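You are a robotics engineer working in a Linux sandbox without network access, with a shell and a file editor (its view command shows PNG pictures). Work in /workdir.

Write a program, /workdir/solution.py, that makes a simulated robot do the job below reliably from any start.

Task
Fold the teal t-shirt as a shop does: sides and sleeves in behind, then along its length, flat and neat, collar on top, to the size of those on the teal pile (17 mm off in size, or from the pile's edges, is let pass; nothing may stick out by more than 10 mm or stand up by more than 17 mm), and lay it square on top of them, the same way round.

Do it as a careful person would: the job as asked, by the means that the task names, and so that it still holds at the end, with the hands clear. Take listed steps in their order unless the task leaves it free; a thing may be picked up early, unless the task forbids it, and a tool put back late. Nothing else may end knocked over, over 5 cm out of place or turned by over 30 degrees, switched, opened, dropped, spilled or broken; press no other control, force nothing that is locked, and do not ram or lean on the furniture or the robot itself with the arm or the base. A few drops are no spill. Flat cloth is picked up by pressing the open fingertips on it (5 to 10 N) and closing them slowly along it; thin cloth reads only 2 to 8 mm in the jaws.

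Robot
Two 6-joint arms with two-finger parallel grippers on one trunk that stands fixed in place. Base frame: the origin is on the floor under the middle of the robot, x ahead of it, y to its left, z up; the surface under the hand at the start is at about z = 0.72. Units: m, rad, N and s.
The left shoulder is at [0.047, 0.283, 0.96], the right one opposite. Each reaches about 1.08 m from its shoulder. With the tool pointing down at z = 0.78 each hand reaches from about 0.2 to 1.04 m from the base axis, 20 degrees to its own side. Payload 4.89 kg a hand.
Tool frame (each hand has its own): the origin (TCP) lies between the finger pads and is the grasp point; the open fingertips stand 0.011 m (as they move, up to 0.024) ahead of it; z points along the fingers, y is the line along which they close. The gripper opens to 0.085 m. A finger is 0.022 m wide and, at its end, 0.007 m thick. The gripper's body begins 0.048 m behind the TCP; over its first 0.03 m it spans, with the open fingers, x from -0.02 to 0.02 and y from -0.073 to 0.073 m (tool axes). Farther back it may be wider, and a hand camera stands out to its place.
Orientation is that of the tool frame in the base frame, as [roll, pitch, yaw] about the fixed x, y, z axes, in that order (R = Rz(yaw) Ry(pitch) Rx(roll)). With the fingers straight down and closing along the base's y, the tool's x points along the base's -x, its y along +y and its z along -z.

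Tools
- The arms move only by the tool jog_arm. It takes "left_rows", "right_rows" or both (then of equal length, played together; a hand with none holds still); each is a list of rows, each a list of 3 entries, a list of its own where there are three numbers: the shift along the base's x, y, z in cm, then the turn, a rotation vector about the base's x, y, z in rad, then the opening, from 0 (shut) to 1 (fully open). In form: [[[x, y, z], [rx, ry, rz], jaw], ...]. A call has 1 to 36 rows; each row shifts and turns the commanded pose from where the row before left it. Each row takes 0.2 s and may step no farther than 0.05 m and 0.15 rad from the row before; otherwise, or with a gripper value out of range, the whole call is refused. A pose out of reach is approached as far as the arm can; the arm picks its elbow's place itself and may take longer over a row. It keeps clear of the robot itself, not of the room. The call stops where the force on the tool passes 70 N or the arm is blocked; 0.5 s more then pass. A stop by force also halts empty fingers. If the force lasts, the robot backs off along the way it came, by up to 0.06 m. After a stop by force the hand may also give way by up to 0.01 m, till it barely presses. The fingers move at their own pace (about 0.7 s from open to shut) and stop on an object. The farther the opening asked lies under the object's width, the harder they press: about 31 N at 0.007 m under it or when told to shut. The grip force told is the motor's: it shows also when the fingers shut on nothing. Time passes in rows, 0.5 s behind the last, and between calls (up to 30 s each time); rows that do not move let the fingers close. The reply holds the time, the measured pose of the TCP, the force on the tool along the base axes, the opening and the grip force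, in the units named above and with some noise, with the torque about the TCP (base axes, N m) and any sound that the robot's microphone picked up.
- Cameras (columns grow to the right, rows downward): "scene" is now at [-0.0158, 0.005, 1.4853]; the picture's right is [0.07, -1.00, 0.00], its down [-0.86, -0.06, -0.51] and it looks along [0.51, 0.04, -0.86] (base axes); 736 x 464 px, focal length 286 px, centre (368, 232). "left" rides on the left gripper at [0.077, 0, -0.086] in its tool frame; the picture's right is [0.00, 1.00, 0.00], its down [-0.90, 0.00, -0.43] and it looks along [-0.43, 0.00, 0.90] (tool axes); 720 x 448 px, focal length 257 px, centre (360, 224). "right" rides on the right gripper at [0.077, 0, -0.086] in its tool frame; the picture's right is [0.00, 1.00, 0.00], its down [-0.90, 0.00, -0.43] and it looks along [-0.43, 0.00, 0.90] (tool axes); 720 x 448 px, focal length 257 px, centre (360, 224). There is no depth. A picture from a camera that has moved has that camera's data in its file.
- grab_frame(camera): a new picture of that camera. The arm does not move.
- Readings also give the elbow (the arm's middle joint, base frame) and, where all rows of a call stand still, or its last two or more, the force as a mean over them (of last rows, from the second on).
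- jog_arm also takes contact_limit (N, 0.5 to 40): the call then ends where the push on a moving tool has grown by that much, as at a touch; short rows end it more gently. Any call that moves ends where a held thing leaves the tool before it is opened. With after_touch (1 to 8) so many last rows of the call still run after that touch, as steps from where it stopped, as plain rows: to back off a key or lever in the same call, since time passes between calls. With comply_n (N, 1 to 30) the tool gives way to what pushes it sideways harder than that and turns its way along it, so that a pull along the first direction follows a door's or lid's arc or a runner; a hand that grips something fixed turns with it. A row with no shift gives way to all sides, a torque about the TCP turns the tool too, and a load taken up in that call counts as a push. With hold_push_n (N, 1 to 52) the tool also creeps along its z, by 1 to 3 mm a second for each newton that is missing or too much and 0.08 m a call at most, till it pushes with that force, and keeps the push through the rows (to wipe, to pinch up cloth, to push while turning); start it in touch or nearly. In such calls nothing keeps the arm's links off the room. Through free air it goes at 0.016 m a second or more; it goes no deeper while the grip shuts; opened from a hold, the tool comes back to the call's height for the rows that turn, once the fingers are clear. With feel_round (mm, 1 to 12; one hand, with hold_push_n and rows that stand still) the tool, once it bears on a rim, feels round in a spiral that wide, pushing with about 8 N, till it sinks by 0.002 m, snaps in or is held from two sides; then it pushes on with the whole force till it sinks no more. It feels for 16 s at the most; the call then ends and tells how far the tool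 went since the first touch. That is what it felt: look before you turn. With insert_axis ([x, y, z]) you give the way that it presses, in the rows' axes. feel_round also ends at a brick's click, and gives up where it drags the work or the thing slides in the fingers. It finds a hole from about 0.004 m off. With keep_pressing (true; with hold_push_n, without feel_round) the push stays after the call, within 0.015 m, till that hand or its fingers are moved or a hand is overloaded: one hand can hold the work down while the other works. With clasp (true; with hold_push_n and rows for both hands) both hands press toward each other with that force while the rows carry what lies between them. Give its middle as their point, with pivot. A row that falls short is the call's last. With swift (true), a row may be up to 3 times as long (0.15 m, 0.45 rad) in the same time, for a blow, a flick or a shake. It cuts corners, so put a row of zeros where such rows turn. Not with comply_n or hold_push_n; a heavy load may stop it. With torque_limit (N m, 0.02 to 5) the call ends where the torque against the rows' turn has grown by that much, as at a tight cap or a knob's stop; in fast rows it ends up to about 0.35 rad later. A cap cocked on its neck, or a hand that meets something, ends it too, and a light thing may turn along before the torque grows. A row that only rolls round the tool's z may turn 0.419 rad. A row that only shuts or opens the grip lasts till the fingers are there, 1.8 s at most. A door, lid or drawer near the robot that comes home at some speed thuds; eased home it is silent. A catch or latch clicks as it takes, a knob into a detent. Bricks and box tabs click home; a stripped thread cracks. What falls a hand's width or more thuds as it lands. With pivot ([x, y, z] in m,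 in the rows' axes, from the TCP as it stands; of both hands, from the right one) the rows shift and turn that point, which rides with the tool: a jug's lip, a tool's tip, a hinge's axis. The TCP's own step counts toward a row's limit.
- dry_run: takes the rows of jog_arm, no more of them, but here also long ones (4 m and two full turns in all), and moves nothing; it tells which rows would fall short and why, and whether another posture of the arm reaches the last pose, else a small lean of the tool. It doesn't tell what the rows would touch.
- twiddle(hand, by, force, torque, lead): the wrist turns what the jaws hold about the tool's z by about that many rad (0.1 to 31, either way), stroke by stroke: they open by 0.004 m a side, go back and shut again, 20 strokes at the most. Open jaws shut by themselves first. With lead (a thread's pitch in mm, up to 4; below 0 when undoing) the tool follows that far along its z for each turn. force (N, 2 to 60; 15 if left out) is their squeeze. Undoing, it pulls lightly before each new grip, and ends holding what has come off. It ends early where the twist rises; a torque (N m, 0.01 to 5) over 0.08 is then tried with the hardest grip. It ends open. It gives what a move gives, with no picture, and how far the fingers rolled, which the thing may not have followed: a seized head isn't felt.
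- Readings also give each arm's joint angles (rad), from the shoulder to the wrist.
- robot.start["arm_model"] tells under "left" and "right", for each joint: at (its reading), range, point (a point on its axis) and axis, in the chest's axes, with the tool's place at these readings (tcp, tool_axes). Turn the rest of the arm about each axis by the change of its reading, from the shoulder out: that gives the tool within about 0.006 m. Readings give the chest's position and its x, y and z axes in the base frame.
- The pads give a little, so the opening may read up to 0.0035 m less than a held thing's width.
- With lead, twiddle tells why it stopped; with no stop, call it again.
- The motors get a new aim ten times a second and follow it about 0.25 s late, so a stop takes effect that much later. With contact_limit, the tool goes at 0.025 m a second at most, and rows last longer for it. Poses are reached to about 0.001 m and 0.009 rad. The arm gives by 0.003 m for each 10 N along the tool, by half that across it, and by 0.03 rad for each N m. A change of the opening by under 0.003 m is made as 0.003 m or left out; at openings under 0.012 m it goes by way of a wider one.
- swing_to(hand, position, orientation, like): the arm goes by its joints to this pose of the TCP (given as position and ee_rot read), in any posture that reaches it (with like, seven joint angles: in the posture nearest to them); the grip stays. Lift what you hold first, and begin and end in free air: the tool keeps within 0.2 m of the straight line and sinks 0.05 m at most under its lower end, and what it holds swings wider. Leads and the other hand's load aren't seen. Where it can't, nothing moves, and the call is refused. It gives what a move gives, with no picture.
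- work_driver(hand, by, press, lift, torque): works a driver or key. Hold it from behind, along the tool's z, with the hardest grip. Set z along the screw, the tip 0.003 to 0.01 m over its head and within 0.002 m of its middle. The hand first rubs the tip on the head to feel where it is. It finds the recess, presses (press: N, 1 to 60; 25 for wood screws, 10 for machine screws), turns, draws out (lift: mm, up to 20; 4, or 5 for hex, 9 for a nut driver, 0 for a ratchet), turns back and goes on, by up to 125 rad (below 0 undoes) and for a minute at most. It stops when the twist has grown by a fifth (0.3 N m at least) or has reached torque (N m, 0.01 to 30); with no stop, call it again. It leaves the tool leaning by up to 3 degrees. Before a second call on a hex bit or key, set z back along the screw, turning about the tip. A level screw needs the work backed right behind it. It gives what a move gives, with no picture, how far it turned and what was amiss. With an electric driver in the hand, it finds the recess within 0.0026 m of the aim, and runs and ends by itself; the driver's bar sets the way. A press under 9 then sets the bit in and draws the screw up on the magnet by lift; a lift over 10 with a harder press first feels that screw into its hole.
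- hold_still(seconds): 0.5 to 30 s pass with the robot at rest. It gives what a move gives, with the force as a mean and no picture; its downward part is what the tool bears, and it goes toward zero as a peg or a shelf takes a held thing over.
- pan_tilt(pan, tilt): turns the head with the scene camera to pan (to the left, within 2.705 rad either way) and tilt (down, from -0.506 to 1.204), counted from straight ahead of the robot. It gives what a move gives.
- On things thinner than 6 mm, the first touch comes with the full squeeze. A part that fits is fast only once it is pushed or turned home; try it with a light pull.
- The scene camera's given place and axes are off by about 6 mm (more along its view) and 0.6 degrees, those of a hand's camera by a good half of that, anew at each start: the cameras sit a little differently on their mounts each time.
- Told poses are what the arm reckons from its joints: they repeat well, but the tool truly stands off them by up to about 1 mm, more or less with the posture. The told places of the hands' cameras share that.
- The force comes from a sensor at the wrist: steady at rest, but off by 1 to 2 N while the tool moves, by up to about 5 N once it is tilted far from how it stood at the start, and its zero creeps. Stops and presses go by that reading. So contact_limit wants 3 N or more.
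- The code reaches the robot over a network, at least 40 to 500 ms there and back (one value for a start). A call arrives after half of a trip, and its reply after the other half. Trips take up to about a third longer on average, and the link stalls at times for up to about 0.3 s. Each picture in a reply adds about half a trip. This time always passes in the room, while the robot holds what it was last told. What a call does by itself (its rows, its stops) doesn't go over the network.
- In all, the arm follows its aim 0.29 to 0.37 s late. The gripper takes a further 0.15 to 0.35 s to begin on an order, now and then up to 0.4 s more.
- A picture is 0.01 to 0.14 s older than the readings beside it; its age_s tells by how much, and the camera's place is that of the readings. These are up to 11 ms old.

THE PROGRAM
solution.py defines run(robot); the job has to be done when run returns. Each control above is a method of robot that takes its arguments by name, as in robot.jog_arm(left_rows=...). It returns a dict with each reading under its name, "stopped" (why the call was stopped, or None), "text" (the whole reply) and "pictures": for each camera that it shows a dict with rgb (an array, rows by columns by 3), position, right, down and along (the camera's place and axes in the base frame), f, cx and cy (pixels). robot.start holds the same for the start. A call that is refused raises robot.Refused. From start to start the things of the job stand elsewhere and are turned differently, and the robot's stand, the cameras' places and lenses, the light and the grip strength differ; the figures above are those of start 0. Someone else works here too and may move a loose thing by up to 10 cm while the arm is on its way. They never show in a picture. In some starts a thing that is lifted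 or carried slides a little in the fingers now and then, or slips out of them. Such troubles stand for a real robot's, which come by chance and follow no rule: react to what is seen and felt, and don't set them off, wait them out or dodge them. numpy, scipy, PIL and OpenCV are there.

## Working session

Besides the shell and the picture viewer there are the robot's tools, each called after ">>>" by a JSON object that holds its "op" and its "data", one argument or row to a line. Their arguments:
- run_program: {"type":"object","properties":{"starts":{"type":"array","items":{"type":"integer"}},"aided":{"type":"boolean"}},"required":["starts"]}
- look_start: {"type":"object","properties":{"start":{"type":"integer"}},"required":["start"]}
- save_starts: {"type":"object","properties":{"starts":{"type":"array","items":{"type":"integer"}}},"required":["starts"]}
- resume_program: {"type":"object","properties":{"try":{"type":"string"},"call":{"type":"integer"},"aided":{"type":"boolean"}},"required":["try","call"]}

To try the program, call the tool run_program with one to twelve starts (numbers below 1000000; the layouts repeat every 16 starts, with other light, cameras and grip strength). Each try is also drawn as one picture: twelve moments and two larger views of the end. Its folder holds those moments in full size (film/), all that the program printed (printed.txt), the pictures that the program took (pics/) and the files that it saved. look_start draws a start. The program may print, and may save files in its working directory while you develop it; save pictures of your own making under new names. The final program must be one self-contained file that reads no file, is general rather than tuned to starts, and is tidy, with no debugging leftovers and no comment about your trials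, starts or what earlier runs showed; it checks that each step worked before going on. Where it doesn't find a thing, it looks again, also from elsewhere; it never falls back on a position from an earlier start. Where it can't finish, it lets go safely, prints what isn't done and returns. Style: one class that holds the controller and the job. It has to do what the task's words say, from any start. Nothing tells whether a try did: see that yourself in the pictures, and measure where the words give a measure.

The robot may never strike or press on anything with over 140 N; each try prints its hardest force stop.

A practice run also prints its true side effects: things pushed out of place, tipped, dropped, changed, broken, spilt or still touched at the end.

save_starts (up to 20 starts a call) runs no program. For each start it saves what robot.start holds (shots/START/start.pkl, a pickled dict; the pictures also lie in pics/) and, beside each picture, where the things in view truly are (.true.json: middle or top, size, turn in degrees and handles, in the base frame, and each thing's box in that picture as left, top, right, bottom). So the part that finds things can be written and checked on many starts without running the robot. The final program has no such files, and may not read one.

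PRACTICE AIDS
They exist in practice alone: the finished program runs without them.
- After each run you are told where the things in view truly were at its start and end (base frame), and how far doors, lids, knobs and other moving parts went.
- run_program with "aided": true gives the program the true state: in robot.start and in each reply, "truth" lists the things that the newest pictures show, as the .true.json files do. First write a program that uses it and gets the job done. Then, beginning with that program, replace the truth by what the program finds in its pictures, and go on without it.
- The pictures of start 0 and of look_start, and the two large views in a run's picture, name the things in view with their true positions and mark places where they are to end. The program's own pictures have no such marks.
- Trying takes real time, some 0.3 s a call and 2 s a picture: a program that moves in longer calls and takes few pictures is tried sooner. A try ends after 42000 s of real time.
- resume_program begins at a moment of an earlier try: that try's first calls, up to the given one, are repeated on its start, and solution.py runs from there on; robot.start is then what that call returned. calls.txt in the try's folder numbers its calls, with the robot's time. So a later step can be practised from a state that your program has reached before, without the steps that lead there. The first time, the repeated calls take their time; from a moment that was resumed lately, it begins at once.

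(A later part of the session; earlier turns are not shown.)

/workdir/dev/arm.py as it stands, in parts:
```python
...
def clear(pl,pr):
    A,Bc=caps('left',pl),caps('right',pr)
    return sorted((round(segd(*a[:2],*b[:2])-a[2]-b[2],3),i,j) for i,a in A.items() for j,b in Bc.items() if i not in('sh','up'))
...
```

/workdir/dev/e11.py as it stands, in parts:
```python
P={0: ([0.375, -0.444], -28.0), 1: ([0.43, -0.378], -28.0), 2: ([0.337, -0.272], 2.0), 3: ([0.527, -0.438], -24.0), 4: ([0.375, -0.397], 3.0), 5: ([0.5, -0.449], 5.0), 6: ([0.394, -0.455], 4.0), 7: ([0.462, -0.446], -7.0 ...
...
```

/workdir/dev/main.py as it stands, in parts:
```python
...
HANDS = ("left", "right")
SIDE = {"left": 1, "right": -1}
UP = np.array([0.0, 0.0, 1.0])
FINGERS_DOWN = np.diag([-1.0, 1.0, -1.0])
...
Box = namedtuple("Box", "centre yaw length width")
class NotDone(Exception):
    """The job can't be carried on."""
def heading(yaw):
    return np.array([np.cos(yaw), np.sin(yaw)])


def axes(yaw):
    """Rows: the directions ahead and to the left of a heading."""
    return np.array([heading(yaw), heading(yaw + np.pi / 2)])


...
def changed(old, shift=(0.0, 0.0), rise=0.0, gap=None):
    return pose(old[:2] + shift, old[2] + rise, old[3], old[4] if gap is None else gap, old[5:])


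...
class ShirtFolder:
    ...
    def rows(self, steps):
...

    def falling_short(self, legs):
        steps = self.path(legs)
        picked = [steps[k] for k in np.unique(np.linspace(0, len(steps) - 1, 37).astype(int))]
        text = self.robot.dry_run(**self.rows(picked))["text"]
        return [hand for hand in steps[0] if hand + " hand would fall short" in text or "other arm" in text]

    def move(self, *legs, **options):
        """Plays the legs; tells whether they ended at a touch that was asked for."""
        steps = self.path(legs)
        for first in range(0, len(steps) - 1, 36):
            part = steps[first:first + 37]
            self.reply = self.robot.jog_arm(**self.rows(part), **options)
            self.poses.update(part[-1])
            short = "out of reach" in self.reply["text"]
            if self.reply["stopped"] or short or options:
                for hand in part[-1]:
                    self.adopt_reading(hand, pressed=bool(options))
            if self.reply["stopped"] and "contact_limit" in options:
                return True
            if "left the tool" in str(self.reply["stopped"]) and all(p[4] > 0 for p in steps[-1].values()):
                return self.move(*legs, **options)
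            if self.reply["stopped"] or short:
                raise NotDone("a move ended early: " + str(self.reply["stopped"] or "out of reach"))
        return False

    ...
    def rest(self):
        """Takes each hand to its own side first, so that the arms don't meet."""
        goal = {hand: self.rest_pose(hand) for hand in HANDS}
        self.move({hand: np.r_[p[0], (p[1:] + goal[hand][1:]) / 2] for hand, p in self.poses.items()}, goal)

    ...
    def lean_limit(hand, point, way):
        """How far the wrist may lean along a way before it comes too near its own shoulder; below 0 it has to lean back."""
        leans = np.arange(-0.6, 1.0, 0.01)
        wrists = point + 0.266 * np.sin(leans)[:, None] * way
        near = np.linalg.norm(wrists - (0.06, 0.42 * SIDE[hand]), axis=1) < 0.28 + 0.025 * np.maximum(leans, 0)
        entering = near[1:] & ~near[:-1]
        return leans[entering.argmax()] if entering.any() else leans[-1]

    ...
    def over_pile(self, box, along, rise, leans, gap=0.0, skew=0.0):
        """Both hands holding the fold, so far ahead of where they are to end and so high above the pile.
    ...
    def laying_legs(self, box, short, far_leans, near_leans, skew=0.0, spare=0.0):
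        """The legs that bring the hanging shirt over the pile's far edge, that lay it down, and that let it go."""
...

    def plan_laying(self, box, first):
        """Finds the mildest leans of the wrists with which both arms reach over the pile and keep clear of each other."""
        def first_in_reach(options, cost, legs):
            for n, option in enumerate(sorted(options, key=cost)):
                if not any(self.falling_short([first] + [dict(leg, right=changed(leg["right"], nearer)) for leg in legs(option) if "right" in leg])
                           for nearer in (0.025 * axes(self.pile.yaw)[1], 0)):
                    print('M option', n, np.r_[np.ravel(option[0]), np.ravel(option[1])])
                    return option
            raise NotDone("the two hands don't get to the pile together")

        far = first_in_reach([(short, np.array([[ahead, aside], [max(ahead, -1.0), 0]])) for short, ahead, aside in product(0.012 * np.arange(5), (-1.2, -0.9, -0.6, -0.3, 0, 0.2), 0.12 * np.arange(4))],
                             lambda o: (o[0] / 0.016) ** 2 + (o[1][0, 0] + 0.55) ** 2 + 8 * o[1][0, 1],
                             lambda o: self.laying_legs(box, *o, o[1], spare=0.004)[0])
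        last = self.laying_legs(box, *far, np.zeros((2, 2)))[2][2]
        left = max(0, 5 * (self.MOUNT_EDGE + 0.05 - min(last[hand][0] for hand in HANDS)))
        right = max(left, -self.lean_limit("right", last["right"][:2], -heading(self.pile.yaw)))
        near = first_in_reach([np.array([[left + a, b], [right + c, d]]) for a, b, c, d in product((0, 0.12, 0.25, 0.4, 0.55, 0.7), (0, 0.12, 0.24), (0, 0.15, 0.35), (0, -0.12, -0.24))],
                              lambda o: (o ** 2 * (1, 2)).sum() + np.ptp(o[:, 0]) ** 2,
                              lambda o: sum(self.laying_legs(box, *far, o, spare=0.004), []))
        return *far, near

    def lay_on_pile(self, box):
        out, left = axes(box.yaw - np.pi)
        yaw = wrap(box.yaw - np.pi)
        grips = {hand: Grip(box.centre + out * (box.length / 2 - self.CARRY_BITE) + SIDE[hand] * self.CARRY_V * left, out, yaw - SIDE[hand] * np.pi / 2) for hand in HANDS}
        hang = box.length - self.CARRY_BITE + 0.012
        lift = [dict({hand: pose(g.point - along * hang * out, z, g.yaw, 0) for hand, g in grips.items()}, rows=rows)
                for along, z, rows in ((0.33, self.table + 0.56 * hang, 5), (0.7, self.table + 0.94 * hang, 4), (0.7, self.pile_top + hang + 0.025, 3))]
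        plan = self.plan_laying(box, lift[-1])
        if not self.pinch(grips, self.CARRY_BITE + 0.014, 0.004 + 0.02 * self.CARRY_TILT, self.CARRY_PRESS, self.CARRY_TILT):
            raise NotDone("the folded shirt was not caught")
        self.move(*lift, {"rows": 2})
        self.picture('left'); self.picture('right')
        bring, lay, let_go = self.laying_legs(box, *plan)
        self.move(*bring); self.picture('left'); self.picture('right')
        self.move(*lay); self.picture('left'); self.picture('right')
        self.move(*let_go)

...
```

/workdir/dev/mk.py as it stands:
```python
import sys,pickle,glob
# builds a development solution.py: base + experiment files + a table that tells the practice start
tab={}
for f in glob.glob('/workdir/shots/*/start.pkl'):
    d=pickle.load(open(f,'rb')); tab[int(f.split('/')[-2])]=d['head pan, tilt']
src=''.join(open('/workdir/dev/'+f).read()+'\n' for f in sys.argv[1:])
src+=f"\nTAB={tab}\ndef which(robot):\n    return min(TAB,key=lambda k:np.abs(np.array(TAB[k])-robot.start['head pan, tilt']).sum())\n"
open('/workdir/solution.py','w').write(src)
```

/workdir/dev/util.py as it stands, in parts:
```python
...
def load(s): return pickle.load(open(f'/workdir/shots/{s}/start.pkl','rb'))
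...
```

>>> {"op": "run_program", "data": {
  "starts": [3,4,5,6],
  "aided": true
}}

```text
start 3: the program ran to its end; ended at 146 s after 92 calls; force stops 0; side effects: none; picture: runs/024_start3/film.png
truly, at the start (base frame, m): teal t-shirt middle [0.504, 0.003, 0.722], its own corners (two of the hem, then the upper outer ends) [[0.255, -0.136, 0.722], [0.293, 0.195, 0.722], [0.647, 0.241, 0.723], [0.589, -0.261, 0.723]], the middle of its top edge [0.706, -0.02, 0.722], 100% lying open; folded teal t-shirt middle [0.527, -0.438, 0.751], turned -114.0 degrees; folded teal t-shirt middle [0.521, -0.44, 0.73], turned -117.0 degrees
truly, at the end (base frame, m): teal t-shirt middle [0.504, 0.003, 0.722], its own corners (two of the hem, then the upper outer ends) [[0.255, -0.136, 0.722], [0.293, 0.195, 0.722], [0.647, 0.241, 0.723], [0.589, -0.261, 0.723]], the middle of its top edge [0.706, -0.02, 0.722], 100% lying open; folded teal t-shirt middle [0.527, -0.438, 0.751], turned -114.0 degrees; folded teal t-shirt middle [0.521, -0.44, 0.73], turned -117.0 degrees

start 4: the program ran to its end; ended at 160 s after 278 calls; force stops 0; side effects: none; picture: runs/024_start4/film.png
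truly, at the start (base frame, m): teal t-shirt middle [0.452, 0.02, 0.722], its own corners (two of the hem, then the upper outer ends) [[0.241, -0.173, 0.722], [0.203, 0.158, 0.722], [0.537, 0.284, 0.723], [0.596, -0.218, 0.723]], the middle of its top edge [0.653, 0.043, 0.722], 100% lying open; folded teal t-shirt middle [0.375, -0.397, 0.751], turned -87.0 degrees; folded teal t-shirt middle [0.375, -0.404, 0.73], turned -90.0 degrees
truly, at the end (base frame, m): teal t-shirt middle [0.452, 0.02, 0.722], its own corners (two of the hem, then the upper outer ends) [[0.241, -0.173, 0.722], [0.203, 0.158, 0.722], [0.537, 0.284, 0.723], [0.596, -0.218, 0.723]], the middle of its top edge [0.653, 0.043, 0.722], 100% lying open; folded teal t-shirt middle [0.375, -0.397, 0.751], turned -87.0 degrees; folded teal t-shirt middle [0.375, -0.404, 0.73], turned -90.0 degrees

start 5: the program ran to its end; ended at 211 s after 407 calls; force stops 0; side effects: none; picture: runs/024_start5/film.png
truly, at the start (base frame, m): teal t-shirt middle [0.422, 0.018, 0.722], its own corners (two of the hem, then the upper outer ends) [[0.193, -0.151, 0.722], [0.189, 0.182, 0.722], [0.534, 0.272, 0.723], [0.54, -0.233, 0.723]], the middle of its top edge [0.625, 0.02, 0.722], 100% lying open; folded teal t-shirt middle [0.5, -0.449, 0.751], turned -85.0 degrees; folded teal t-shirt middle [0.502, -0.455, 0.73], turned -88.0 degrees
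truly, at the end (base frame, m): teal t-shirt middle [0.422, 0.018, 0.722], its own corners (two of the hem, then the upper outer ends) [[0.193, -0.151, 0.722], [0.189, 0.182, 0.722], [0.534, 0.272, 0.723], [0.54, -0.233, 0.723]], the middle of its top edge [0.625, 0.02, 0.722], 100% lying open; folded teal t-shirt middle [0.5, -0.449, 0.751], turned -85.0 degrees; folded teal t-shirt middle [0.502, -0.455, 0.73], turned -88.0 degrees

start 6: the program ran to its end; ended at 262 s after 567 calls; force stops 0; side effects: none; picture: runs/024_start6/film.png
truly, at the start (base frame, m): teal t-shirt middle [0.472, 0.02, 0.722], its own corners (two of the hem, then the upper outer ends) [[0.217, -0.107, 0.722], [0.27, 0.222, 0.722], [0.626, 0.25, 0.723], [0.545, -0.248, 0.723]], the middle of its top edge [0.672, -0.013, 0.722], 100% lying open; folded teal t-shirt middle [0.394, -0.455, 0.751], turned -86.0 degrees; folded teal t-shirt middle [0.396, -0.461, 0.73], turned -88.0 degrees
truly, at the end (base frame, m): teal t-shirt middle [0.472, 0.02, 0.722], its own corners (two of the hem, then the upper outer ends) [[0.217, -0.107, 0.722], [0.27, 0.222, 0.722], [0.626, 0.25, 0.723], [0.545, -0.248, 0.723]], the middle of its top edge [0.672, -0.013, 0.722], 100% lying open; folded teal t-shirt middle [0.394, -0.455, 0.751], turned -86.0 degrees; folded teal t-shirt middle [0.396, -0.461, 0.73], turned -88.0 degrees
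```

```bash
cd /workdir; grep -h -v '^#' runs/024*/printed.txt | grep -v '^ *$' | tr '\n' ' ' | sed 's/D /\nD /g; s/np.float64//g; s/M option//g; s/  */ /g' | cut -c1-600
```

```text
D 4 0 [ 0. -0.6 0. -0.6 0. ] 1 [0.25 0. 0.29 0. ] a move ended early: out of reach ['left hand out of reach, approached as far as the arm can: row 10 (row 10: the arm would meet the other arm; short by 0.016 m and 0.0 rad)'] {'left': array([ 0.2537, -0.3377, 0.7904, -1.5026, 0.035 , 0.249 , 0.017 ]), 'right': array([ 0.2639, -0.4761, 0.8076, 1.6386, 0.035 , 0.2839, 0.0193])} 
D 0 0 [ 0. -0.6 0. -0.6 0. ] 0 [0.25 0. 0.4 0. ] ok 
D 3 2 [ 0. -0.9 0. -0.9 0. ] 0 [0 0 0 0] ok 
D 12 2 [ 0. -0.9 0. -0.9 0. ] 0 [0. 0. 0.07 0. ] ok 
D 4 0 [ 0. -0.6 0. -0.6 0. ] 1 [0.25 0. 0.29 0. ] a move ended early: out of reach ['left hand out of reach, approached as far as the arm can: row 10 (row 10: the arm would meet the other arm; short by 0.011 m and 0.0 rad)', 'right hand out of reach, approached as far as the arm can: row 10 (row 10: the arm would meet the other arm; short by 0.007 m and 0.0 rad)'] {'left': array([ 0.2552, -0.3332, 0.7949, -1.5098, 0.035 , 0.247 , 0.0171]), 'right': array([ 0.2634, -0.4745, 0.8002, 1.6392, 0.035 , 0.2962, 0.0162])} 
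D 4 0 [ 0. -0.6 0. -0.6 0. ] 14 [0.4 0. 0.3 0. ] ok 
D 0 0 [ 0. -0.6 0. -0.6 0. ] 0 [0.25 0. 0.39 0. ] ok 
D 6 0 [ 0. -0.6 0. -0.6 0. ] 9 [0.25 0. 0.1 0. ] ok 
D 1 0 [ 0. -0.6 0. -0.6 0. ] 0 [0.12 0. 0.19 0. ] ok 
D 15 92 [ 0.036 -0.9 0.36 -0.9 0. ] 2 [0. 0.12 0. 0. ] ok 
D 7 0 [ 0. -0.6 0. -0.6 0. ] 0 [0 0 0 0] ok 
D 6 0 [ 0. -0.6 0. -0.6 0. ] 7 [0.25 0. 0.14 0. ] ok 
D 6 0 [ 0. -0.6 0. -0.6 0. ] 8 [0.25 0. 0.13 0. ] ok 
D 15 92 [ 0.036 -0.9 0.36 -0.9 0. ] 2 [0. 0.12 0. 0. ] ok 
D 9 15 [0. 0. 0.12 0. 0. ] 54 [0.4 0. 0.15 0. ] a move ended early: out of reach ['left hand out of reach, approached as far as the arm can: row 1 (row 1: the arm would meet the other arm; short by 0.005 m and 0.0 rad)'] {'left': array([ 0.2653, -0.4991, 0.7759, -1.0786, 0.035 , 0.3539, 0.1898]), 'right': array([ 0.324 , -0.624 , 0.7768, 2.0172, 0.035 , 0.1301, 0.0678])} 
D 2 0 [ 0. -0.6 0. -0.6 0. ] 0 [0.2668 0. 0.42 0. ] ok 
D 11 0 [ 0. -0.6 0. -0.6 0. ] 0 [0 0 0 0] ok 
D 9 15 [0. 0. 0.12 0. 0. ] 111 [0.55 0.12 0.15 0. ] a move ended early: out of reach ['left hand out of reach, approached as far as the arm can: row 4 (row 4: the arm would meet the other arm; short by 0.006 m and 0.0 rad)'] {'left': array([ 0.2457, -0.5095, 0.7836, -1.0634, 0.035 , 0.4196, 0.3692]), 'right': array([ 0.3029, -0.6352, 0.7767, 1.9572, 0.035 , 0.1317, 0.0731])} 
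D 9 15 [0. 0. 0.12 0. 0. ] 132 [0.7 0. 0.35 0. ] ok 
D 2 0 [ 0. -0.6 0. -0.6 0. ] 0 [0.2552 0. 0.4 0. ] ok 
D 10 4 [ 0. -1.2 0. -1. 0. ] the two hands don't get to the pile together [] {'left': array([ 0.48 , 0.36 , 1. , -0.7854, 0.085 , 0. , 0. ]), 'right': array([ 0.48 , -0.36 , 1. , 0.7854, 0.085 , 0. , 0. ])} 
D 8 0 [ 0. -0.6 0. -0.6 0. ] 0 [0.12 0. 0.15 0. ] ok 
D 5 2 [ 0. -0.9 0. -0.9 0. ] 0 [0 0 0 0] ok 
D 13 0 [ 0. -0.6 0. -0.6 0. ] 0 [0.12 0. 0.28 0. ] ok 
D 14 0 [ 0. -0.6 0. -0.6 0. ] 0 [0 0 0 0] ok 
D 10 4 [ 0. -1.2 0. -1. 0. ] the two hands don't get to the pile together [] {'left': array([ 0.48 , 0.36 , 1. , -0.7854, 0.085 , 0. , 0. ]), 'right': array([ 0.48 , -0.36 , 1. , 0.7854, 0.085 , 0. , 0. ])} 
D 10 4 [ 0. -1.2 0. -1. 0. ] the two hands don't get to the pile together [] {'left': array([ 0.48 , 0.36 , 1. , -0.7854, 0.085 , 0. , 0. ]), 'right': array([ 0.48 , -0.36 , 1. , 0.7854, 0.085 , 0. , 0. ])} 
D 8 0 [ 0. -0.6 0. -0.6 0. ] 0 [0.12 0. 0.18 0. ] ok 
D 7 0 [ 0. -0.6 0. -0.6 0. ] 0 [0 0 0 0] ok 
```

```bash
cd /workdir/dev; head -1 e7.py > e11.py; cat >> e11.py <<'EOF'
import re
def experiment(robot, k0):
    s = ShirtFolder(robot); s.rest(); s.pile_top = 0.76; s.robot = robot.r
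    rng = np.random.default_rng(k0); data = []
    def first_bad(ps):
        steps = [{'left': s.poses['left']}] + [{'left': p} for p in ps]
        t = s.robot.dry_run(**s.rows(steps))['text']
        if 'every' in t: return None, t
        return int(re.findall(r'row (\d+)', t)[0]) - 1, t
    for n in range(22):
        k = rng.choice([0, 2, 4, 4, 6, 6, 8, 9, 9, 9, 10, 10, 5])
        box = s.pile = Box(np.array(P[k][0]) + rng.uniform(-0.015, 0.015, 2), np.radians(P[k][1] + rng.uniform(-5, 5)), 0.228, 0.182)
        along = rng.choice([-0.02, -0.02, -0.02, 0.0, 0.06, 0.13, 0.2]); rise = 0.02 + max(along, 0) + rng.uniform(0, 0.04); gap = 0.04 if along < 0 else 0.0
        while True:
            R = [rng.uniform(-4 * max(along, 0) - 0.1, 0.5), rng.uniform(-0.2, 0.15)]
            pr = s.over_pile(box, along, rise, np.array([R, R]), gap)['right']
            if 0.28 < np.linalg.norm(pr[:2] + 0.255 * pr[5:] - (0.06, -0.42)): break
        try: s.move({'right': changed(s.poses['right'], rise=0.03)}, {'right': changed(pr, rise=0.03)}, {'right': pr, 'left': changed(s.poses['left'], gap=gap)}, {'rows': 3})
        except NotDone: print('skip'); s.rest(); continue
        for m in range(6):
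            a = changed(s.over_pile(box, along + 0.02, rise, np.array([[R[0] + 0.3, 0.3], R]), gap)['left'], (0, 0.01))
            b = s.over_pile(box, along - 0.01, rise, np.array([[R[0] + rng.uniform(-0.6, 0.1), rng.uniform(-0.2, 0.35)], R]), gap)['left']
            via = [s.poses['left'] + t * (changed(a, (0.05, 0.15), 0.05) - s.poses['left']) for t in (0.25, 0.5, 0.75, 1)]
            line = [a + t * (b - a) for t in np.linspace(0, 1, 32)]
            i, t = first_bad(via + line)
            if i is None: data.append(('free', b, pr))
            elif i > 4 and 'other arm' in t.split(';')[0]: data.append(('edge', (line[i - 4] + line[i - 5]) / 2, pr))
    pickle.dump(data, open('edges.pkl', 'wb')); print(len(data), sum(d[0] == 'edge' for d in data))
EOF
cd ..; python3 dev/mk.py main.py trace.py e11.py
```

```text
(no output)
```

>>> {"op": "run_program", "data": {
  "starts": [3,4,5],
  "aided": true
}}

```text
start 3: the program ran to its end; ended at 74 s after 155 calls; force stops 0; side effects: none; picture: runs/025_start3/film.png
truly, at the start (base frame, m): teal t-shirt middle [0.504, 0.003, 0.722], its own corners (two of the hem, then the upper outer ends) [[0.255, -0.136, 0.722], [0.293, 0.195, 0.722], [0.647, 0.241, 0.723], [0.589, -0.261, 0.723]], the middle of its top edge [0.706, -0.02, 0.722], 100% lying open; folded teal t-shirt middle [0.527, -0.438, 0.751], turned -114.0 degrees; folded teal t-shirt middle [0.521, -0.44, 0.73], turned -117.0 degrees
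truly, at the end (base frame, m): teal t-shirt middle [0.504, 0.003, 0.722], its own corners (two of the hem, then the upper outer ends) [[0.255, -0.136, 0.722], [0.293, 0.195, 0.722], [0.647, 0.241, 0.723], [0.589, -0.261, 0.723]], the middle of its top edge [0.706, -0.02, 0.722], 100% lying open; folded teal t-shirt middle [0.527, -0.438, 0.751], turned -114.0 degrees; folded teal t-shirt middle [0.521, -0.44, 0.73], turned -117.0 degrees

start 4: the program ran to its end; ended at 75 s after 155 calls; force stops 0; side effects: none; picture: runs/025_start4/film.png
truly, at the start (base frame, m): teal t-shirt middle [0.452, 0.02, 0.722], its own corners (two of the hem, then the upper outer ends) [[0.241, -0.173, 0.722], [0.203, 0.158, 0.722], [0.537, 0.284, 0.723], [0.596, -0.218, 0.723]], the middle of its top edge [0.653, 0.043, 0.722], 100% lying open; folded teal t-shirt middle [0.375, -0.397, 0.751], turned -87.0 degrees; folded teal t-shirt middle [0.375, -0.404, 0.73], turned -90.0 degrees
truly, at the end (base frame, m): teal t-shirt middle [0.452, 0.02, 0.722], its own corners (two of the hem, then the upper outer ends) [[0.241, -0.173, 0.722], [0.203, 0.158, 0.722], [0.537, 0.284, 0.723], [0.596, -0.218, 0.723]], the middle of its top edge [0.653, 0.043, 0.722], 100% lying open; folded teal t-shirt middle [0.375, -0.397, 0.751], turned -87.0 degrees; folded teal t-shirt middle [0.375, -0.404, 0.73], turned -90.0 degrees

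start 5: the program ran to its end; ended at 98 s after 155 calls; force stops 0; side effects: none; picture: runs/025_start5/film.png
truly, at the start (base frame, m): teal t-shirt middle [0.422, 0.018, 0.722], its own corners (two of the hem, then the upper outer ends) [[0.193, -0.151, 0.722], [0.189, 0.182, 0.722], [0.534, 0.272, 0.723], [0.54, -0.233, 0.723]], the middle of its top edge [0.625, 0.02, 0.722], 100% lying open; folded teal t-shirt middle [0.5, -0.449, 0.751], turned -85.0 degrees; folded teal t-shirt middle [0.502, -0.455, 0.73], turned -88.0 degrees
truly, at the end (base frame, m): teal t-shirt middle [0.422, 0.018, 0.722], its own corners (two of the hem, then the upper outer ends) [[0.193, -0.151, 0.722], [0.189, 0.182, 0.722], [0.534, 0.272, 0.723], [0.54, -0.233, 0.723]], the middle of its top edge [0.625, 0.02, 0.722], 100% lying open; folded teal t-shirt middle [0.5, -0.449, 0.751], turned -85.0 degrees; folded teal t-shirt middle [0.502, -0.455, 0.73], turned -88.0 degrees
```

```bash
cd /workdir; grep -h -v '^#' runs/025*/printed.txt | grep -v '^ *$' | cut -c1-300; cd dev; python3 - <<'EOF' | sed 's/np.float64//g'
from arm import *
import pickle,glob,collections
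D=sum([pickle.load(open(f,'rb')) for f in glob.glob('/workdir/runs/025*/edges.pkl')],[])
by=collections.defaultdict(list)
for kind,l,r in D:
    c=clear(l,r)[0]; by[kind,c[1],c[2]].append(int(c[0]*1e3))
for k,v in sorted(by.items()): print(k,len(v),sorted(v) if len(v)<30 else np.percentile(v,[0,5,25,50,75,95,100]))
EOF
```

```text
112 47
87 25
103 58
('edge', 'cam', 'sh') 11 [4, 4, 4, 4, 4, 5, 22, 30, 30, 30, 35]
('edge', 'gr', 'sh') 28 [6, 6, 8, 15, 15, 15, 29, 29, 30, 31, 32, 32, 32, 33, 33, 34, 34, 34, 34, 34, 35, 35, 35, 36, 36, 37, 37, 40]
('edge', 'w2', 'sh') 20 [-4, -3, -2, 0, 1, 3, 3, 7, 8, 8, 8, 9, 10, 15, 15, 16, 17, 18, 18, 21]
('edge', 'w2', 'up') 17 [-4, 3, 6, 7, 8, 8, 11, 11, 15, 16, 17, 18, 19, 19, 19, 19, 22]
('edge', 'w2', 'w2') 53 [-18.  -17.4 -12.   -6.    1.   18.   28. ]
('edge', 'w3', 'w2') 1 [-14]
('free', 'cam', 'sh') 4 [49, 51, 57, 68]
('free', 'gr', 'gr') 23 [69, 70, 71, 73, 74, 76, 77, 78, 80, 82, 85, 85, 89, 91, 91, 91, 92, 92, 96, 97, 98, 100, 109]
('free', 'gr', 'sh') 17 [4, 20, 30, 33, 33, 34, 34, 35, 35, 42, 49, 52, 65, 72, 72, 78, 82]
('free', 'w2', 'sh') 6 [8, 26, 35, 37, 85, 101]
('free', 'w2', 'up') 9 [9, 10, 13, 25, 33, 35, 48, 53, 76]
('free', 'w2', 'w2') 112 [-13.    -8.    13.5   33.    55.    85.25 101.  ]
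('free', 'w3', 'w2') 1 [42]
```

```bash
cd /workdir/dev; cat > fit.py <<'EOF'
from main import *
import pickle,glob
np.set_printoptions(precision=3,suppress=True,linewidth=200)
D=sum([pickle.load(open(f,'rb')) for f in glob.glob('/workdir/runs/025*/edges.pkl')],[])
def fr(hand,p):
    s=SIDE[hand]; B=np.array([0.06,0.42*s,0.96]); F=(Rotation.from_rotvec([-p[6],p[5],0])*Rotation.from_rotvec(p[3]*UP)).as_matrix()@FINGERS_DOWN; up=-F[:,2]
    W=p[:3]+0.266*up; r=W-B; d=np.linalg.norm(r[:2]); a=np.arctan2(r[1],r[0])+s*np.arcsin(min(0.134/d,1))
    e=np.r_[heading(a),0]; n=np.r_[heading(a-s*np.pi/2),0]
    link=up[2]*e-(up@e)*UP; link/=np.linalg.norm(link); W1=W-0.1*link
    x,z=(W1-B)@e,(W1-B)[2]; L=np.hypot(x,z)
    b=np.arctan2(z,x)+np.arccos(np.clip((0.425**2+L*L-0.392**2)/(2*0.425*L),-1,1)); u=np.cos(b)*e+np.sin(b)*UP
    return np.array([B,n,u,W1,link,W,up,F[:,0],F[:,1]])
FL=np.array([fr('left',d[1]) for d in D]); FR=np.array([fr('right',d[2]) for d in D]); edge=np.array([d[0]=='edge' for d in D])
names='shL shR upR w1a w1b w1R w2a w2b w2R w3a w3b w3R grz gry grR camx camz camy camR'.split()
x0=np.array([0.158,0.065,0.055,0.14,0.0,0.045,0.01,0.01,0.045,0.02,0.15,0.045,0.18,0.03,0.04,0.082,0.146,0.02,0.025])
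def parts(F,x):
    B,n,u,W1,link,W,up,tx,ty=np.moveaxis(F,1,0); q=dict(zip(names,x))
    G=W-q['grz']*up; C=W-q['camz']*up+q['camx']*tx
    segs=[(B+0.05*n,B+q['shL']*n,q['shR']),(B+0.138*n,B+0.138*n+0.2*u,q['upR']),(B+0.138*n+0.2*u,B+0.138*n+0.4*u,q['upR']),(W1-q['w1a']*n,W1+q['w1b']*n,q['w1R']),(W1-q['w2a']*link,W+q['w2b']*link,q['w2R']),
      (W+q['w3a']*up,W-q['w3b']*up,q['w3R']),(G-q['gry']*ty,G+q['gry']*ty,q['grR']),(C-q['camy']*ty,C+q['camy']*ty,q['camR'])]
    t=np.linspace(0,1,7)[None,:,None]
    return np.concatenate([a[:,None]+t*(b-a)[:,None] for a,b,r in segs],1),np.repeat([r for *_,r in segs],7)
def cl(x,arg=False):
    (A,ra),(Bc,rb)=parts(FL,x),parts(FR,x)
    d=(np.linalg.norm(A[:,21:,None]-Bc[:,None],axis=3)-ra[21:,None]-rb).reshape(len(A),-1)
    return d.argmin(1) if arg else d.min(1)
def res(x):
    c=cl(x); return np.r_[np.where(edge,c,np.minimum(c,0))/0.002,(x-x0)/0.01]
best=None
for seed in range(6):
    f=least_squares(res,x0+np.random.default_rng(seed).normal(0,0.008,len(x0))*(seed>0),loss='soft_l1',x_scale=0.01,max_nfev=40)
    print(f.cost)
    if best is None or f.cost<best.cost: best=f
print(dict(zip(names,best.x.round(3).tolist()))); c=cl(best.x); a=cl(best.x,True)
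N='sh up up w1 w2 w3 gr cam'.split()
import collections; by=collections.defaultdict(list)
for e,ci,ai in zip(edge,c,a):
    if e or ci<0: by[bool(e),N[3+ai//56//7],N[ai%56//7]].append(int(round(ci*1e3)))
for k,v in sorted(by.items()): print(k,sorted(v))
EOF
python3 fit.py
```

```text
128.52690048749596
120.37999003364557
128.82789168541478
123.91148096385682
122.83584949402807
119.89199865888314
{'shL': 0.128, 'shR': 0.087, 'upR': 0.068, 'w1a': 0.14, 'w1b': -0.006, 'w1R': 0.047, 'w2a': 0.01, 'w2b': 0.04, 'w2R': 0.013, 'w3a': 0.019, 'w3b': 0.15, 'w3R': 0.03, 'grz': 0.171, 'gry': 0.026, 'grR': 0.041, 'camx': 0.088, 'camz': 0.152, 'camy': 0.013, 'camR': 0.02}
(False, 'w1', 'up') [-9, -5, -3]
(False, 'w2', 'w1') [-2]
(False, 'w3', 'w1') [0]
(True, 'cam', 'sh') [-1, 0, 0, 0, 0, 0, 0, 0, 0, 0, 1, 1]
(True, 'gr', 'sh') [-3, -3, -3, -2, -2, -2, -2, -1, -1, -1, -1, -1, -1, 0, 0, 0, 0, 0, 0, 0, 1, 1, 1, 1, 1, 1, 1, 1, 1, 1, 2, 2, 2, 2, 2]
(True, 'w1', 'sh') [-2, -2, -1, 1, 2, 4]
(True, 'w1', 'up') [-17, -10, -9, -9, -8, -8, -7, -6, -5, -5, -3, -2, -1, -1, 0, 1, 1, 1, 1, 2, 2, 2, 3, 3, 3, 3, 3, 4, 4, 4, 6, 7, 8, 9]
(True, 'w2', 'w1') [-7, -7, -7, -6, -5, -4, -2, -2, -2, -2, -1, -1, -1, -1, 0, 0, 0, 0, 0, 0, 0, 1, 1, 1, 1, 2, 2, 2, 3, 3, 3, 3, 5, 6, 8, 9]
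(True, 'w3', 'w1') [-4, -2, 0, 0, 1, 1, 3]
```

```bash
cd /workdir/dev; python3 - <<'EOF'
s=open('main.py').read()
a=s.index("    def falling_short"); b=s.index("    def move(")
s=s[:a]+'''    def falling_short(self, legs):
        """The hands that would not get through these legs, each of which is tried as one long row."""
        steps = [self.poses] + [leg for leg in legs if "left" in leg]
        text = self.robot.dry_run(**self.rows(steps[:1] + [{hand: (steps[0][hand] + steps[1][hand]) / 2 for hand in HANDS}] + steps[1:]))["text"]
        return [hand for hand in HANDS if hand + " hand would fall short" in text or "other arm" in text]

'''+s[b:]
a=s.index("    def plan_laying"); b=s.index("    def lay_on_pile")
s=s[:a]+'''    def plan_laying(self, box, first):
        """Finds the mildest leans of the wrists with which both arms reach over the pile and keep clear of each other."""
        ahead, left = axes(self.pile.yaw)

        def first_in_reach(options, cost, legs):
            for n, option in enumerate(sorted(options, key=cost)):
                if not any(self.falling_short([first] + [dict(leg, right=changed(leg["right"], nearer)) for leg in legs(option) if "right" in leg])
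                           for nearer in (0.02 * left, 0)):
                    print('M option', n, np.r_[np.ravel(option[0]), np.ravel(option[1])])
                    return option
            raise NotDone("the two hands don't get to the pile together")

        last = self.over_pile(box, -self.COMB, 0, np.zeros((2, 2)), self.RELEASE)
        least = max(0, 5 * (self.MOUNT_EDGE + 0.045 - min(last[hand][0] for hand in HANDS)))
        least = np.array([[least, 0], [max(least, -self.lean_limit("right", last["right"][:2], -ahead)), 0]])
        near = first_in_reach([least + np.reshape(more, (2, 2)) for more in product((0, 0.12, 0.25, 0.4, 0.55, 0.7), (0, 0.12, 0.24), (0, 0.15, 0.35), (0, -0.15))],
                              lambda o: (o ** 2 * (1, 2)).sum() + np.ptp(o[:, 0]) ** 2,
                              lambda o: self.laying_legs(box, 0, o, o, spare=0.006)[2][::-1])
        far = first_in_reach([(short, np.array([[lean, aside], [max(lean, -0.9), 0]]))
                              for short, lean, aside in product(0.012 * np.arange(5), (-1.15, -0.9, -0.6, -0.3, 0, 0.2), 0.12 * np.arange(4))],
                             lambda o: (o[0] / 0.016) ** 2 + (o[1][0, 0] + 0.55) ** 2 + 8 * o[1][0, 1],
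                             lambda o: sum(self.laying_legs(box, *o, near, spare=0.003)[:2], []))
        return *far, near

'''+s[b:]
open('main.py','w').write(s)
EOF
cd ..; python3 dev/mk.py main.py trace.py e9.py
```

```text
(no output)
```

>>> {"op": "run_program", "data": {
  "starts": [3,4,5,6],
  "aided": true
}}

```text
start 3: the program ran to its end; ended at 156 s after 143 calls; force stops 0; side effects: none; picture: runs/026_start3/film.png
truly, at the start (base frame, m): teal t-shirt middle [0.504, 0.003, 0.722], its own corners (two of the hem, then the upper outer ends) [[0.255, -0.136, 0.722], [0.293, 0.195, 0.722], [0.647, 0.241, 0.723], [0.589, -0.261, 0.723]], the middle of its top edge [0.706, -0.02, 0.722], 100% lying open; folded teal t-shirt middle [0.527, -0.438, 0.751], turned -114.0 degrees; folded teal t-shirt middle [0.521, -0.44, 0.73], turned -117.0 degrees
truly, at the end (base frame, m): teal t-shirt middle [0.504, 0.003, 0.722], its own corners (two of the hem, then the upper outer ends) [[0.255, -0.136, 0.722], [0.293, 0.195, 0.722], [0.647, 0.241, 0.723], [0.589, -0.261, 0.723]], the middle of its top edge [0.706, -0.02, 0.722], 100% lying open; folded teal t-shirt middle [0.527, -0.438, 0.751], turned -114.0 degrees; folded teal t-shirt middle [0.521, -0.44, 0.73], turned -117.0 degrees

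start 4: the program ran to its end; ended at 160 s after 261 calls; force stops 0; side effects: none; picture: runs/026_start4/film.png
truly, at the start (base frame, m): teal t-shirt middle [0.452, 0.02, 0.722], its own corners (two of the hem, then the upper outer ends) [[0.241, -0.173, 0.722], [0.203, 0.158, 0.722], [0.537, 0.284, 0.723], [0.596, -0.218, 0.723]], the middle of its top edge [0.653, 0.043, 0.722], 100% lying open; folded teal t-shirt middle [0.375, -0.397, 0.751], turned -87.0 degrees; folded teal t-shirt middle [0.375, -0.404, 0.73], turned -90.0 degrees
truly, at the end (base frame, m): teal t-shirt middle [0.452, 0.02, 0.722], its own corners (two of the hem, then the upper outer ends) [[0.241, -0.173, 0.722], [0.203, 0.158, 0.722], [0.537, 0.284, 0.723], [0.596, -0.218, 0.723]], the middle of its top edge [0.653, 0.043, 0.722], 100% lying open; folded teal t-shirt middle [0.375, -0.397, 0.751], turned -87.0 degrees; folded teal t-shirt middle [0.375, -0.404, 0.73], turned -90.0 degrees

start 5: the program ran to its end; ended at 192 s after 408 calls; force stops 0; side effects: none; picture: runs/026_start5/film.png
truly, at the start (base frame, m): teal t-shirt middle [0.422, 0.018, 0.722], its own corners (two of the hem, then the upper outer ends) [[0.193, -0.151, 0.722], [0.189, 0.182, 0.722], [0.534, 0.272, 0.723], [0.54, -0.233, 0.723]], the middle of its top edge [0.625, 0.02, 0.722], 100% lying open; folded teal t-shirt middle [0.5, -0.449, 0.751], turned -85.0 degrees; folded teal t-shirt middle [0.502, -0.455, 0.73], turned -88.0 degrees
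truly, at the end (base frame, m): teal t-shirt middle [0.422, 0.018, 0.722], its own corners (two of the hem, then the upper outer ends) [[0.193, -0.151, 0.722], [0.189, 0.182, 0.722], [0.534, 0.272, 0.723], [0.54, -0.233, 0.723]], the middle of its top edge [0.625, 0.02, 0.722], 100% lying open; folded teal t-shirt middle [0.5, -0.449, 0.751], turned -85.0 degrees; folded teal t-shirt middle [0.502, -0.455, 0.73], turned -88.0 degrees

start 6: the program ran to its end; ended at 200 s after 105 calls; force stops 0; side effects: none; picture: runs/026_start6/film.png
truly, at the start (base frame, m): teal t-shirt middle [0.472, 0.02, 0.722], its own corners (two of the hem, then the upper outer ends) [[0.217, -0.107, 0.722], [0.27, 0.222, 0.722], [0.626, 0.25, 0.723], [0.545, -0.248, 0.723]], the middle of its top edge [0.672, -0.013, 0.722], 100% lying open; folded teal t-shirt middle [0.394, -0.455, 0.751], turned -86.0 degrees; folded teal t-shirt middle [0.396, -0.461, 0.73], turned -88.0 degrees
truly, at the end (base frame, m): teal t-shirt middle [0.472, 0.02, 0.722], its own corners (two of the hem, then the upper outer ends) [[0.217, -0.107, 0.722], [0.27, 0.222, 0.722], [0.626, 0.25, 0.723], [0.545, -0.248, 0.723]], the middle of its top edge [0.672, -0.013, 0.722], 100% lying open; folded teal t-shirt middle [0.394, -0.455, 0.751], turned -86.0 degrees; folded teal t-shirt middle [0.396, -0.461, 0.73], turned -88.0 degrees
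```

```bash
cd /workdir; grep -h -v '^#' runs/026*/printed.txt | grep -v '^ *$' | tr '\n' ' ' | sed 's/D /\nD /g; s/np.float64//g; s/M option//g; s/  */ /g' | cut -c1-600
```

```text
D 4 23 [0.25 0.12 0.46 0. ] 0 [ 0. -0.6 0. -0.6 0. ] ok 
D 0 0 [0.25 0. 0.42 0. ] 0 [ 0. -0.6 0. -0.6 0. ] ok 
D 3 0 [0 0 0 0] 2 [ 0. -0.9 0. -0.9 0. ] ok 
D 12 0 [0. 0. 0.09 0. ] 2 [ 0. -0.9 0. -0.9 0. ] ok 
D 4 23 [0.25 0.12 0.46 0. ] 0 [ 0. -0.6 0. -0.6 0. ] ok 
D 4 23 [0.25 0.12 0.47 0. ] 0 [ 0. -0.6 0. -0.6 0. ] ok 
D 0 0 [0.25 0. 0.41 0. ] 0 [ 0. -0.6 0. -0.6 0. ] ok 
D 6 6 [0.25 0. 0.12 0. ] 0 [ 0. -0.6 0. -0.6 0. ] ok 
D 1 0 [0.12 0. 0.21 0. ] 0 [ 0. -0.6 0. -0.6 0. ] ok 
D 15 1 [0. 0.12 0. 0. ] 75 [ 0.024 -1.15 0.36 -0.9 0. ] ok 
D 7 0 [0 0 0 0] 0 [ 0. -0.6 0. -0.6 0. ] ok 
D 6 17 [0.25 0.12 0.31 0. ] 0 [ 0. -0.6 0. -0.6 0. ] ok 
D 6 19 [0.25 0.12 0.3 0. ] 0 [ 0. -0.6 0. -0.6 0. ] ok 
D 15 1 [0. 0.12 0. 0. ] 75 [ 0.024 -1.15 0.36 -0.9 0. ] ok 
D 9 82 [0.55 0. 0. 0. ] 15 [0. 0. 0.12 0. 0. ] a move ended early: out of reach ['left hand out of reach, approached as far as the arm can: row 8 (row 8: the arm would meet the other arm; short by 0.006 m and 0.0 rad)'] {'left': array([ 0.2443, -0.5091, 0.7873, -1.0786, 0.035 , 0.4844, 0.2597]), 'right': array([ 0.2978, -0.6384, 0.7822, 1.7976, 0.035 , 0.002 , -0.0016])} 
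D 2 0 [0.2667 0. 0.45 0. ] 0 [ 0. -0.6 0. -0.6 0. ] ok 
D 11 0 [0 0 0 0] 0 [ 0. -0.6 0. -0.6 0. ] ok 
D 9 89 [0.7 0. 0.35 0. ] 15 [0. 0. 0.12 0. 0. ] ok 
D 9 31 [ 0.12 0.24 0.15 -0.15] the two hands don't get to the pile together [] {'left': array([ 0.48 , 0.36 , 1. , -0.7854, 0.085 , 0. , 0. ]), 'right': array([ 0.48 , -0.36 , 1. , 0.7854, 0.085 , 0. , 0. ])} 
D 2 0 [0.2551 0. 0.42 0. ] 0 [ 0. -0.6 0. -0.6 0. ] ok 
D 10 1 [0.12 0. 0.03 0. ] 2 [ 0. -0.9 0. -0.9 0. ] ok 
D 8 0 [0.12 0. 0.17 0. ] 0 [ 0. -0.6 0. -0.6 0. ] ok 
D 5 0 [0 0 0 0] 2 [ 0. -0.9 0. -0.9 0. ] ok 
D 13 0 [0.12 0. 0.3 0. ] 0 [ 0. -0.6 0. -0.6 0. ] ok 
D 14 0 [0 0 0 0] 0 [ 0. -0.6 0. -0.6 0. ] ok 
D 10 1 [0.12 0. 0.03 0. ] 8 [ 0.012 -0.9 0. -0.9 0. ] ok 
D 10 1 [0.12 0. 0.04 0. ] 8 [ 0.012 -0.9 0. -0.9 0. ] ok 
D 8 0 [0.12 0. 0.2 0. ] 0 [ 0. -0.6 0. -0.6 0. ] ok 
D 7 0 [0 0 0 0] 0 [ 0. -0.6 0. -0.6 0. ] ok 
```

```bash
cd /workdir/dev; sed -n '1,12p' fit.py > fit2.py; sed -n '13p' fit.py >> fit2.py; cat >> fit2.py <<'EOF'
k=np.arange(3000)+0.5; zz=1-2*k/3000; DIR=np.c_[np.sqrt(1-zz*zz)*np.cos(2.39996*k),np.sqrt(1-zz*zz)*np.sin(2.39996*k),zz].astype(np.float32)
names='shL shR wR wA wB wC grz gry grR camx camz camy camR margin'.split()
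x0=np.array([0.2,0.058,0.039,0.056,0.054,0.075,0.175,0.026,0.04,0.085,0.15,0.015,0.02,0.0])
def parts(F,x,d):
    B,n,u,W1,link,W,up,tx,ty=np.moveaxis(F,1,0)@d.T; q=dict(zip(names,x))
    cyl=lambda c,a,lo,hi,r:c+np.maximum(lo*a,hi*a)+r*np.sqrt(np.maximum(1-a*a,0))
    return {'up':cyl(B,n,0.07,q['shL'],q['shR'])+np.maximum(0,0.425*u),
     'w1':np.maximum(cyl(W1,n,-q['wC'],0,q['wR']),cyl(W1,link,-q['wA'],q['wB'],q['wR'])),
     'w2':np.maximum(cyl(W,link,-0.046,0,q['wR']),cyl(W,up,-q['wB'],q['wA'],q['wR'])),
     'w3':cyl(W,up,-0.17,0,0.038),
     'gr':W-q['grz']*up+q['gry']*np.abs(ty)+q['grR'],
     'cam':W-q['camz']*up+q['camx']*tx+q['camy']*np.abs(ty)+q['camR']}
PAIRS=[(a,'up') for a in('w1','w2','w3','gr','cam')]+[(a,b) for a in('w1','w2','w3') for b in('w1','w2')]
def cl(x,arg=False):
    A,Bc=parts(FL,x,DIR),parts(FR,x,-DIR)
    d=np.array([-(A[a]+Bc[b]).min(1) for a,b in PAIRS])-x[-1]
    return d.argmin(0) if arg else d.min(0)
def res(x):
    c=cl(x); return np.r_[np.where(edge,c,np.minimum(c,0))/0.002,(x-x0)/0.01]
import collections
def show(x):
    print(dict(zip(names,x.round(3).tolist()))); by=collections.defaultdict(list)
    for e,ci,ai in zip(edge,cl(x),cl(x,True)):
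        if e or ci<0: by[bool(e),PAIRS[ai]].append(int(round(ci*1e3)))
    for k,v in sorted(by.items()): print(k,sorted(v))
show(x0)
f=least_squares(res,x0,loss='soft_l1',x_scale=0.01,max_nfev=12,diff_step=None); print(f.cost); show(f.x)
EOF
time timeout 560 python3 fit2.py
```

```text
{'shL': 0.2, 'shR': 0.058, 'wR': 0.039, 'wA': 0.056, 'wB': 0.054, 'wC': 0.075, 'grz': 0.175, 'gry': 0.026, 'grR': 0.04, 'camx': 0.085, 'camz': 0.15, 'camy': 0.015, 'camR': 0.02, 'margin': 0.0}
(False, ('w1', 'up')) [-28, -23, -22, -11, -7, -7, -5, -2, 0]
(False, ('w2', 'up')) [-13]
(False, ('w2', 'w1')) [-11, -10, -9, -9, -8, -8, -6, -4, -4, -3, -3, -2]
(False, ('w2', 'w2')) [-7]
(False, ('w3', 'up')) [-7]
(True, ('cam', 'up')) [-3, -3, -3, -3, -2, -2, 21]
(True, ('gr', 'up')) [-6, -6, -5, -5, -4, -2, -2, -2, -2, -1, -1, 1, 2, 3, 4, 4, 5, 5, 6, 7, 8, 9, 14, 17, 17, 17, 17, 19]
(True, ('w1', 'up')) [-42, -33, -25, -24, -23, -21, -19, -19, -19, -19, -18, -17, -17, -15, -14, -13, -12, -12, -12, -12, -12, -11, -10, -10, -9, -9, -7, -6, -6, -3, -2, -1, -1, 0, 0, 1, 2, 2, 2, 3, 3, 3, 3, 3, 7, 14]
(True, ('w2', 'up')) [-12, -12, 0, 4]
(True, ('w2', 'w1')) [-18, -15, -15, -14, -14, -14, -14, -14, -14, -14, -14, -14, -13, -13, -13, -13, -12, -12, -12, -12, -12, -12, -11, -11, -11, -11, -10, -10, -10, -10, -10, -9, -9, -9, -8, -8, -7, -7, -7, -6, -6, -6]
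(True, ('w3', 'up')) [-11, 4, 5]
227.1175281683527
{'shL': 0.209, 'shR': 0.032, 'wR': 0.035, 'wA': 0.053, 'wB': 0.026, 'wC': 0.075, 'grz': 0.181, 'gry': -0.061, 'grR': 0.146, 'camx': 0.086, 'camz': 0.141, 'camy': 0.016, 'camR': 0.027, 'margin': -0.004}
(False, ('gr', 'up')) [-4, -3, -2]
(False, ('w1', 'up')) [-9, -8]
(True, ('gr', 'up')) [-8, -4, -4, -3, -3, -3, -3, -3, -3, -2, -2, -2, -1, -1, 0, 0, 0, 0, 0, 1, 1, 1, 1, 2, 2, 3, 5, 6, 7, 8, 8, 8, 8, 9, 9, 9, 10, 11, 14]
(True, ('w1', 'up')) [-19, -19, -15, -14, -13, -13, -9, -9, -8, -8, -6, -6, -4, -3, -2, -2, -1, -1, -1, 0, 0, 0, 0, 1, 1, 2, 2, 2, 3, 4, 4, 5, 5, 6, 7, 7, 7, 7, 8, 8, 8, 8, 9, 10, 11]
(True, ('w2', 'up')) [1, 4]
(True, ('w2', 'w1')) [-3, -3, -2, -2, -2, 0, 0, 0, 1, 1, 2, 2, 4, 5]
(True, ('w3', 'w1')) [-8, -5, -4, -4, -4, -4, -4, -2, -2, -2, -1, -1, -1, -1, -1, -1, 0, 0, 1, 1, 2, 2, 2, 2, 2, 3, 3, 4, 4, 5]
real	0m27.143s
user	0m45.483s
sys	0m7.235s
```

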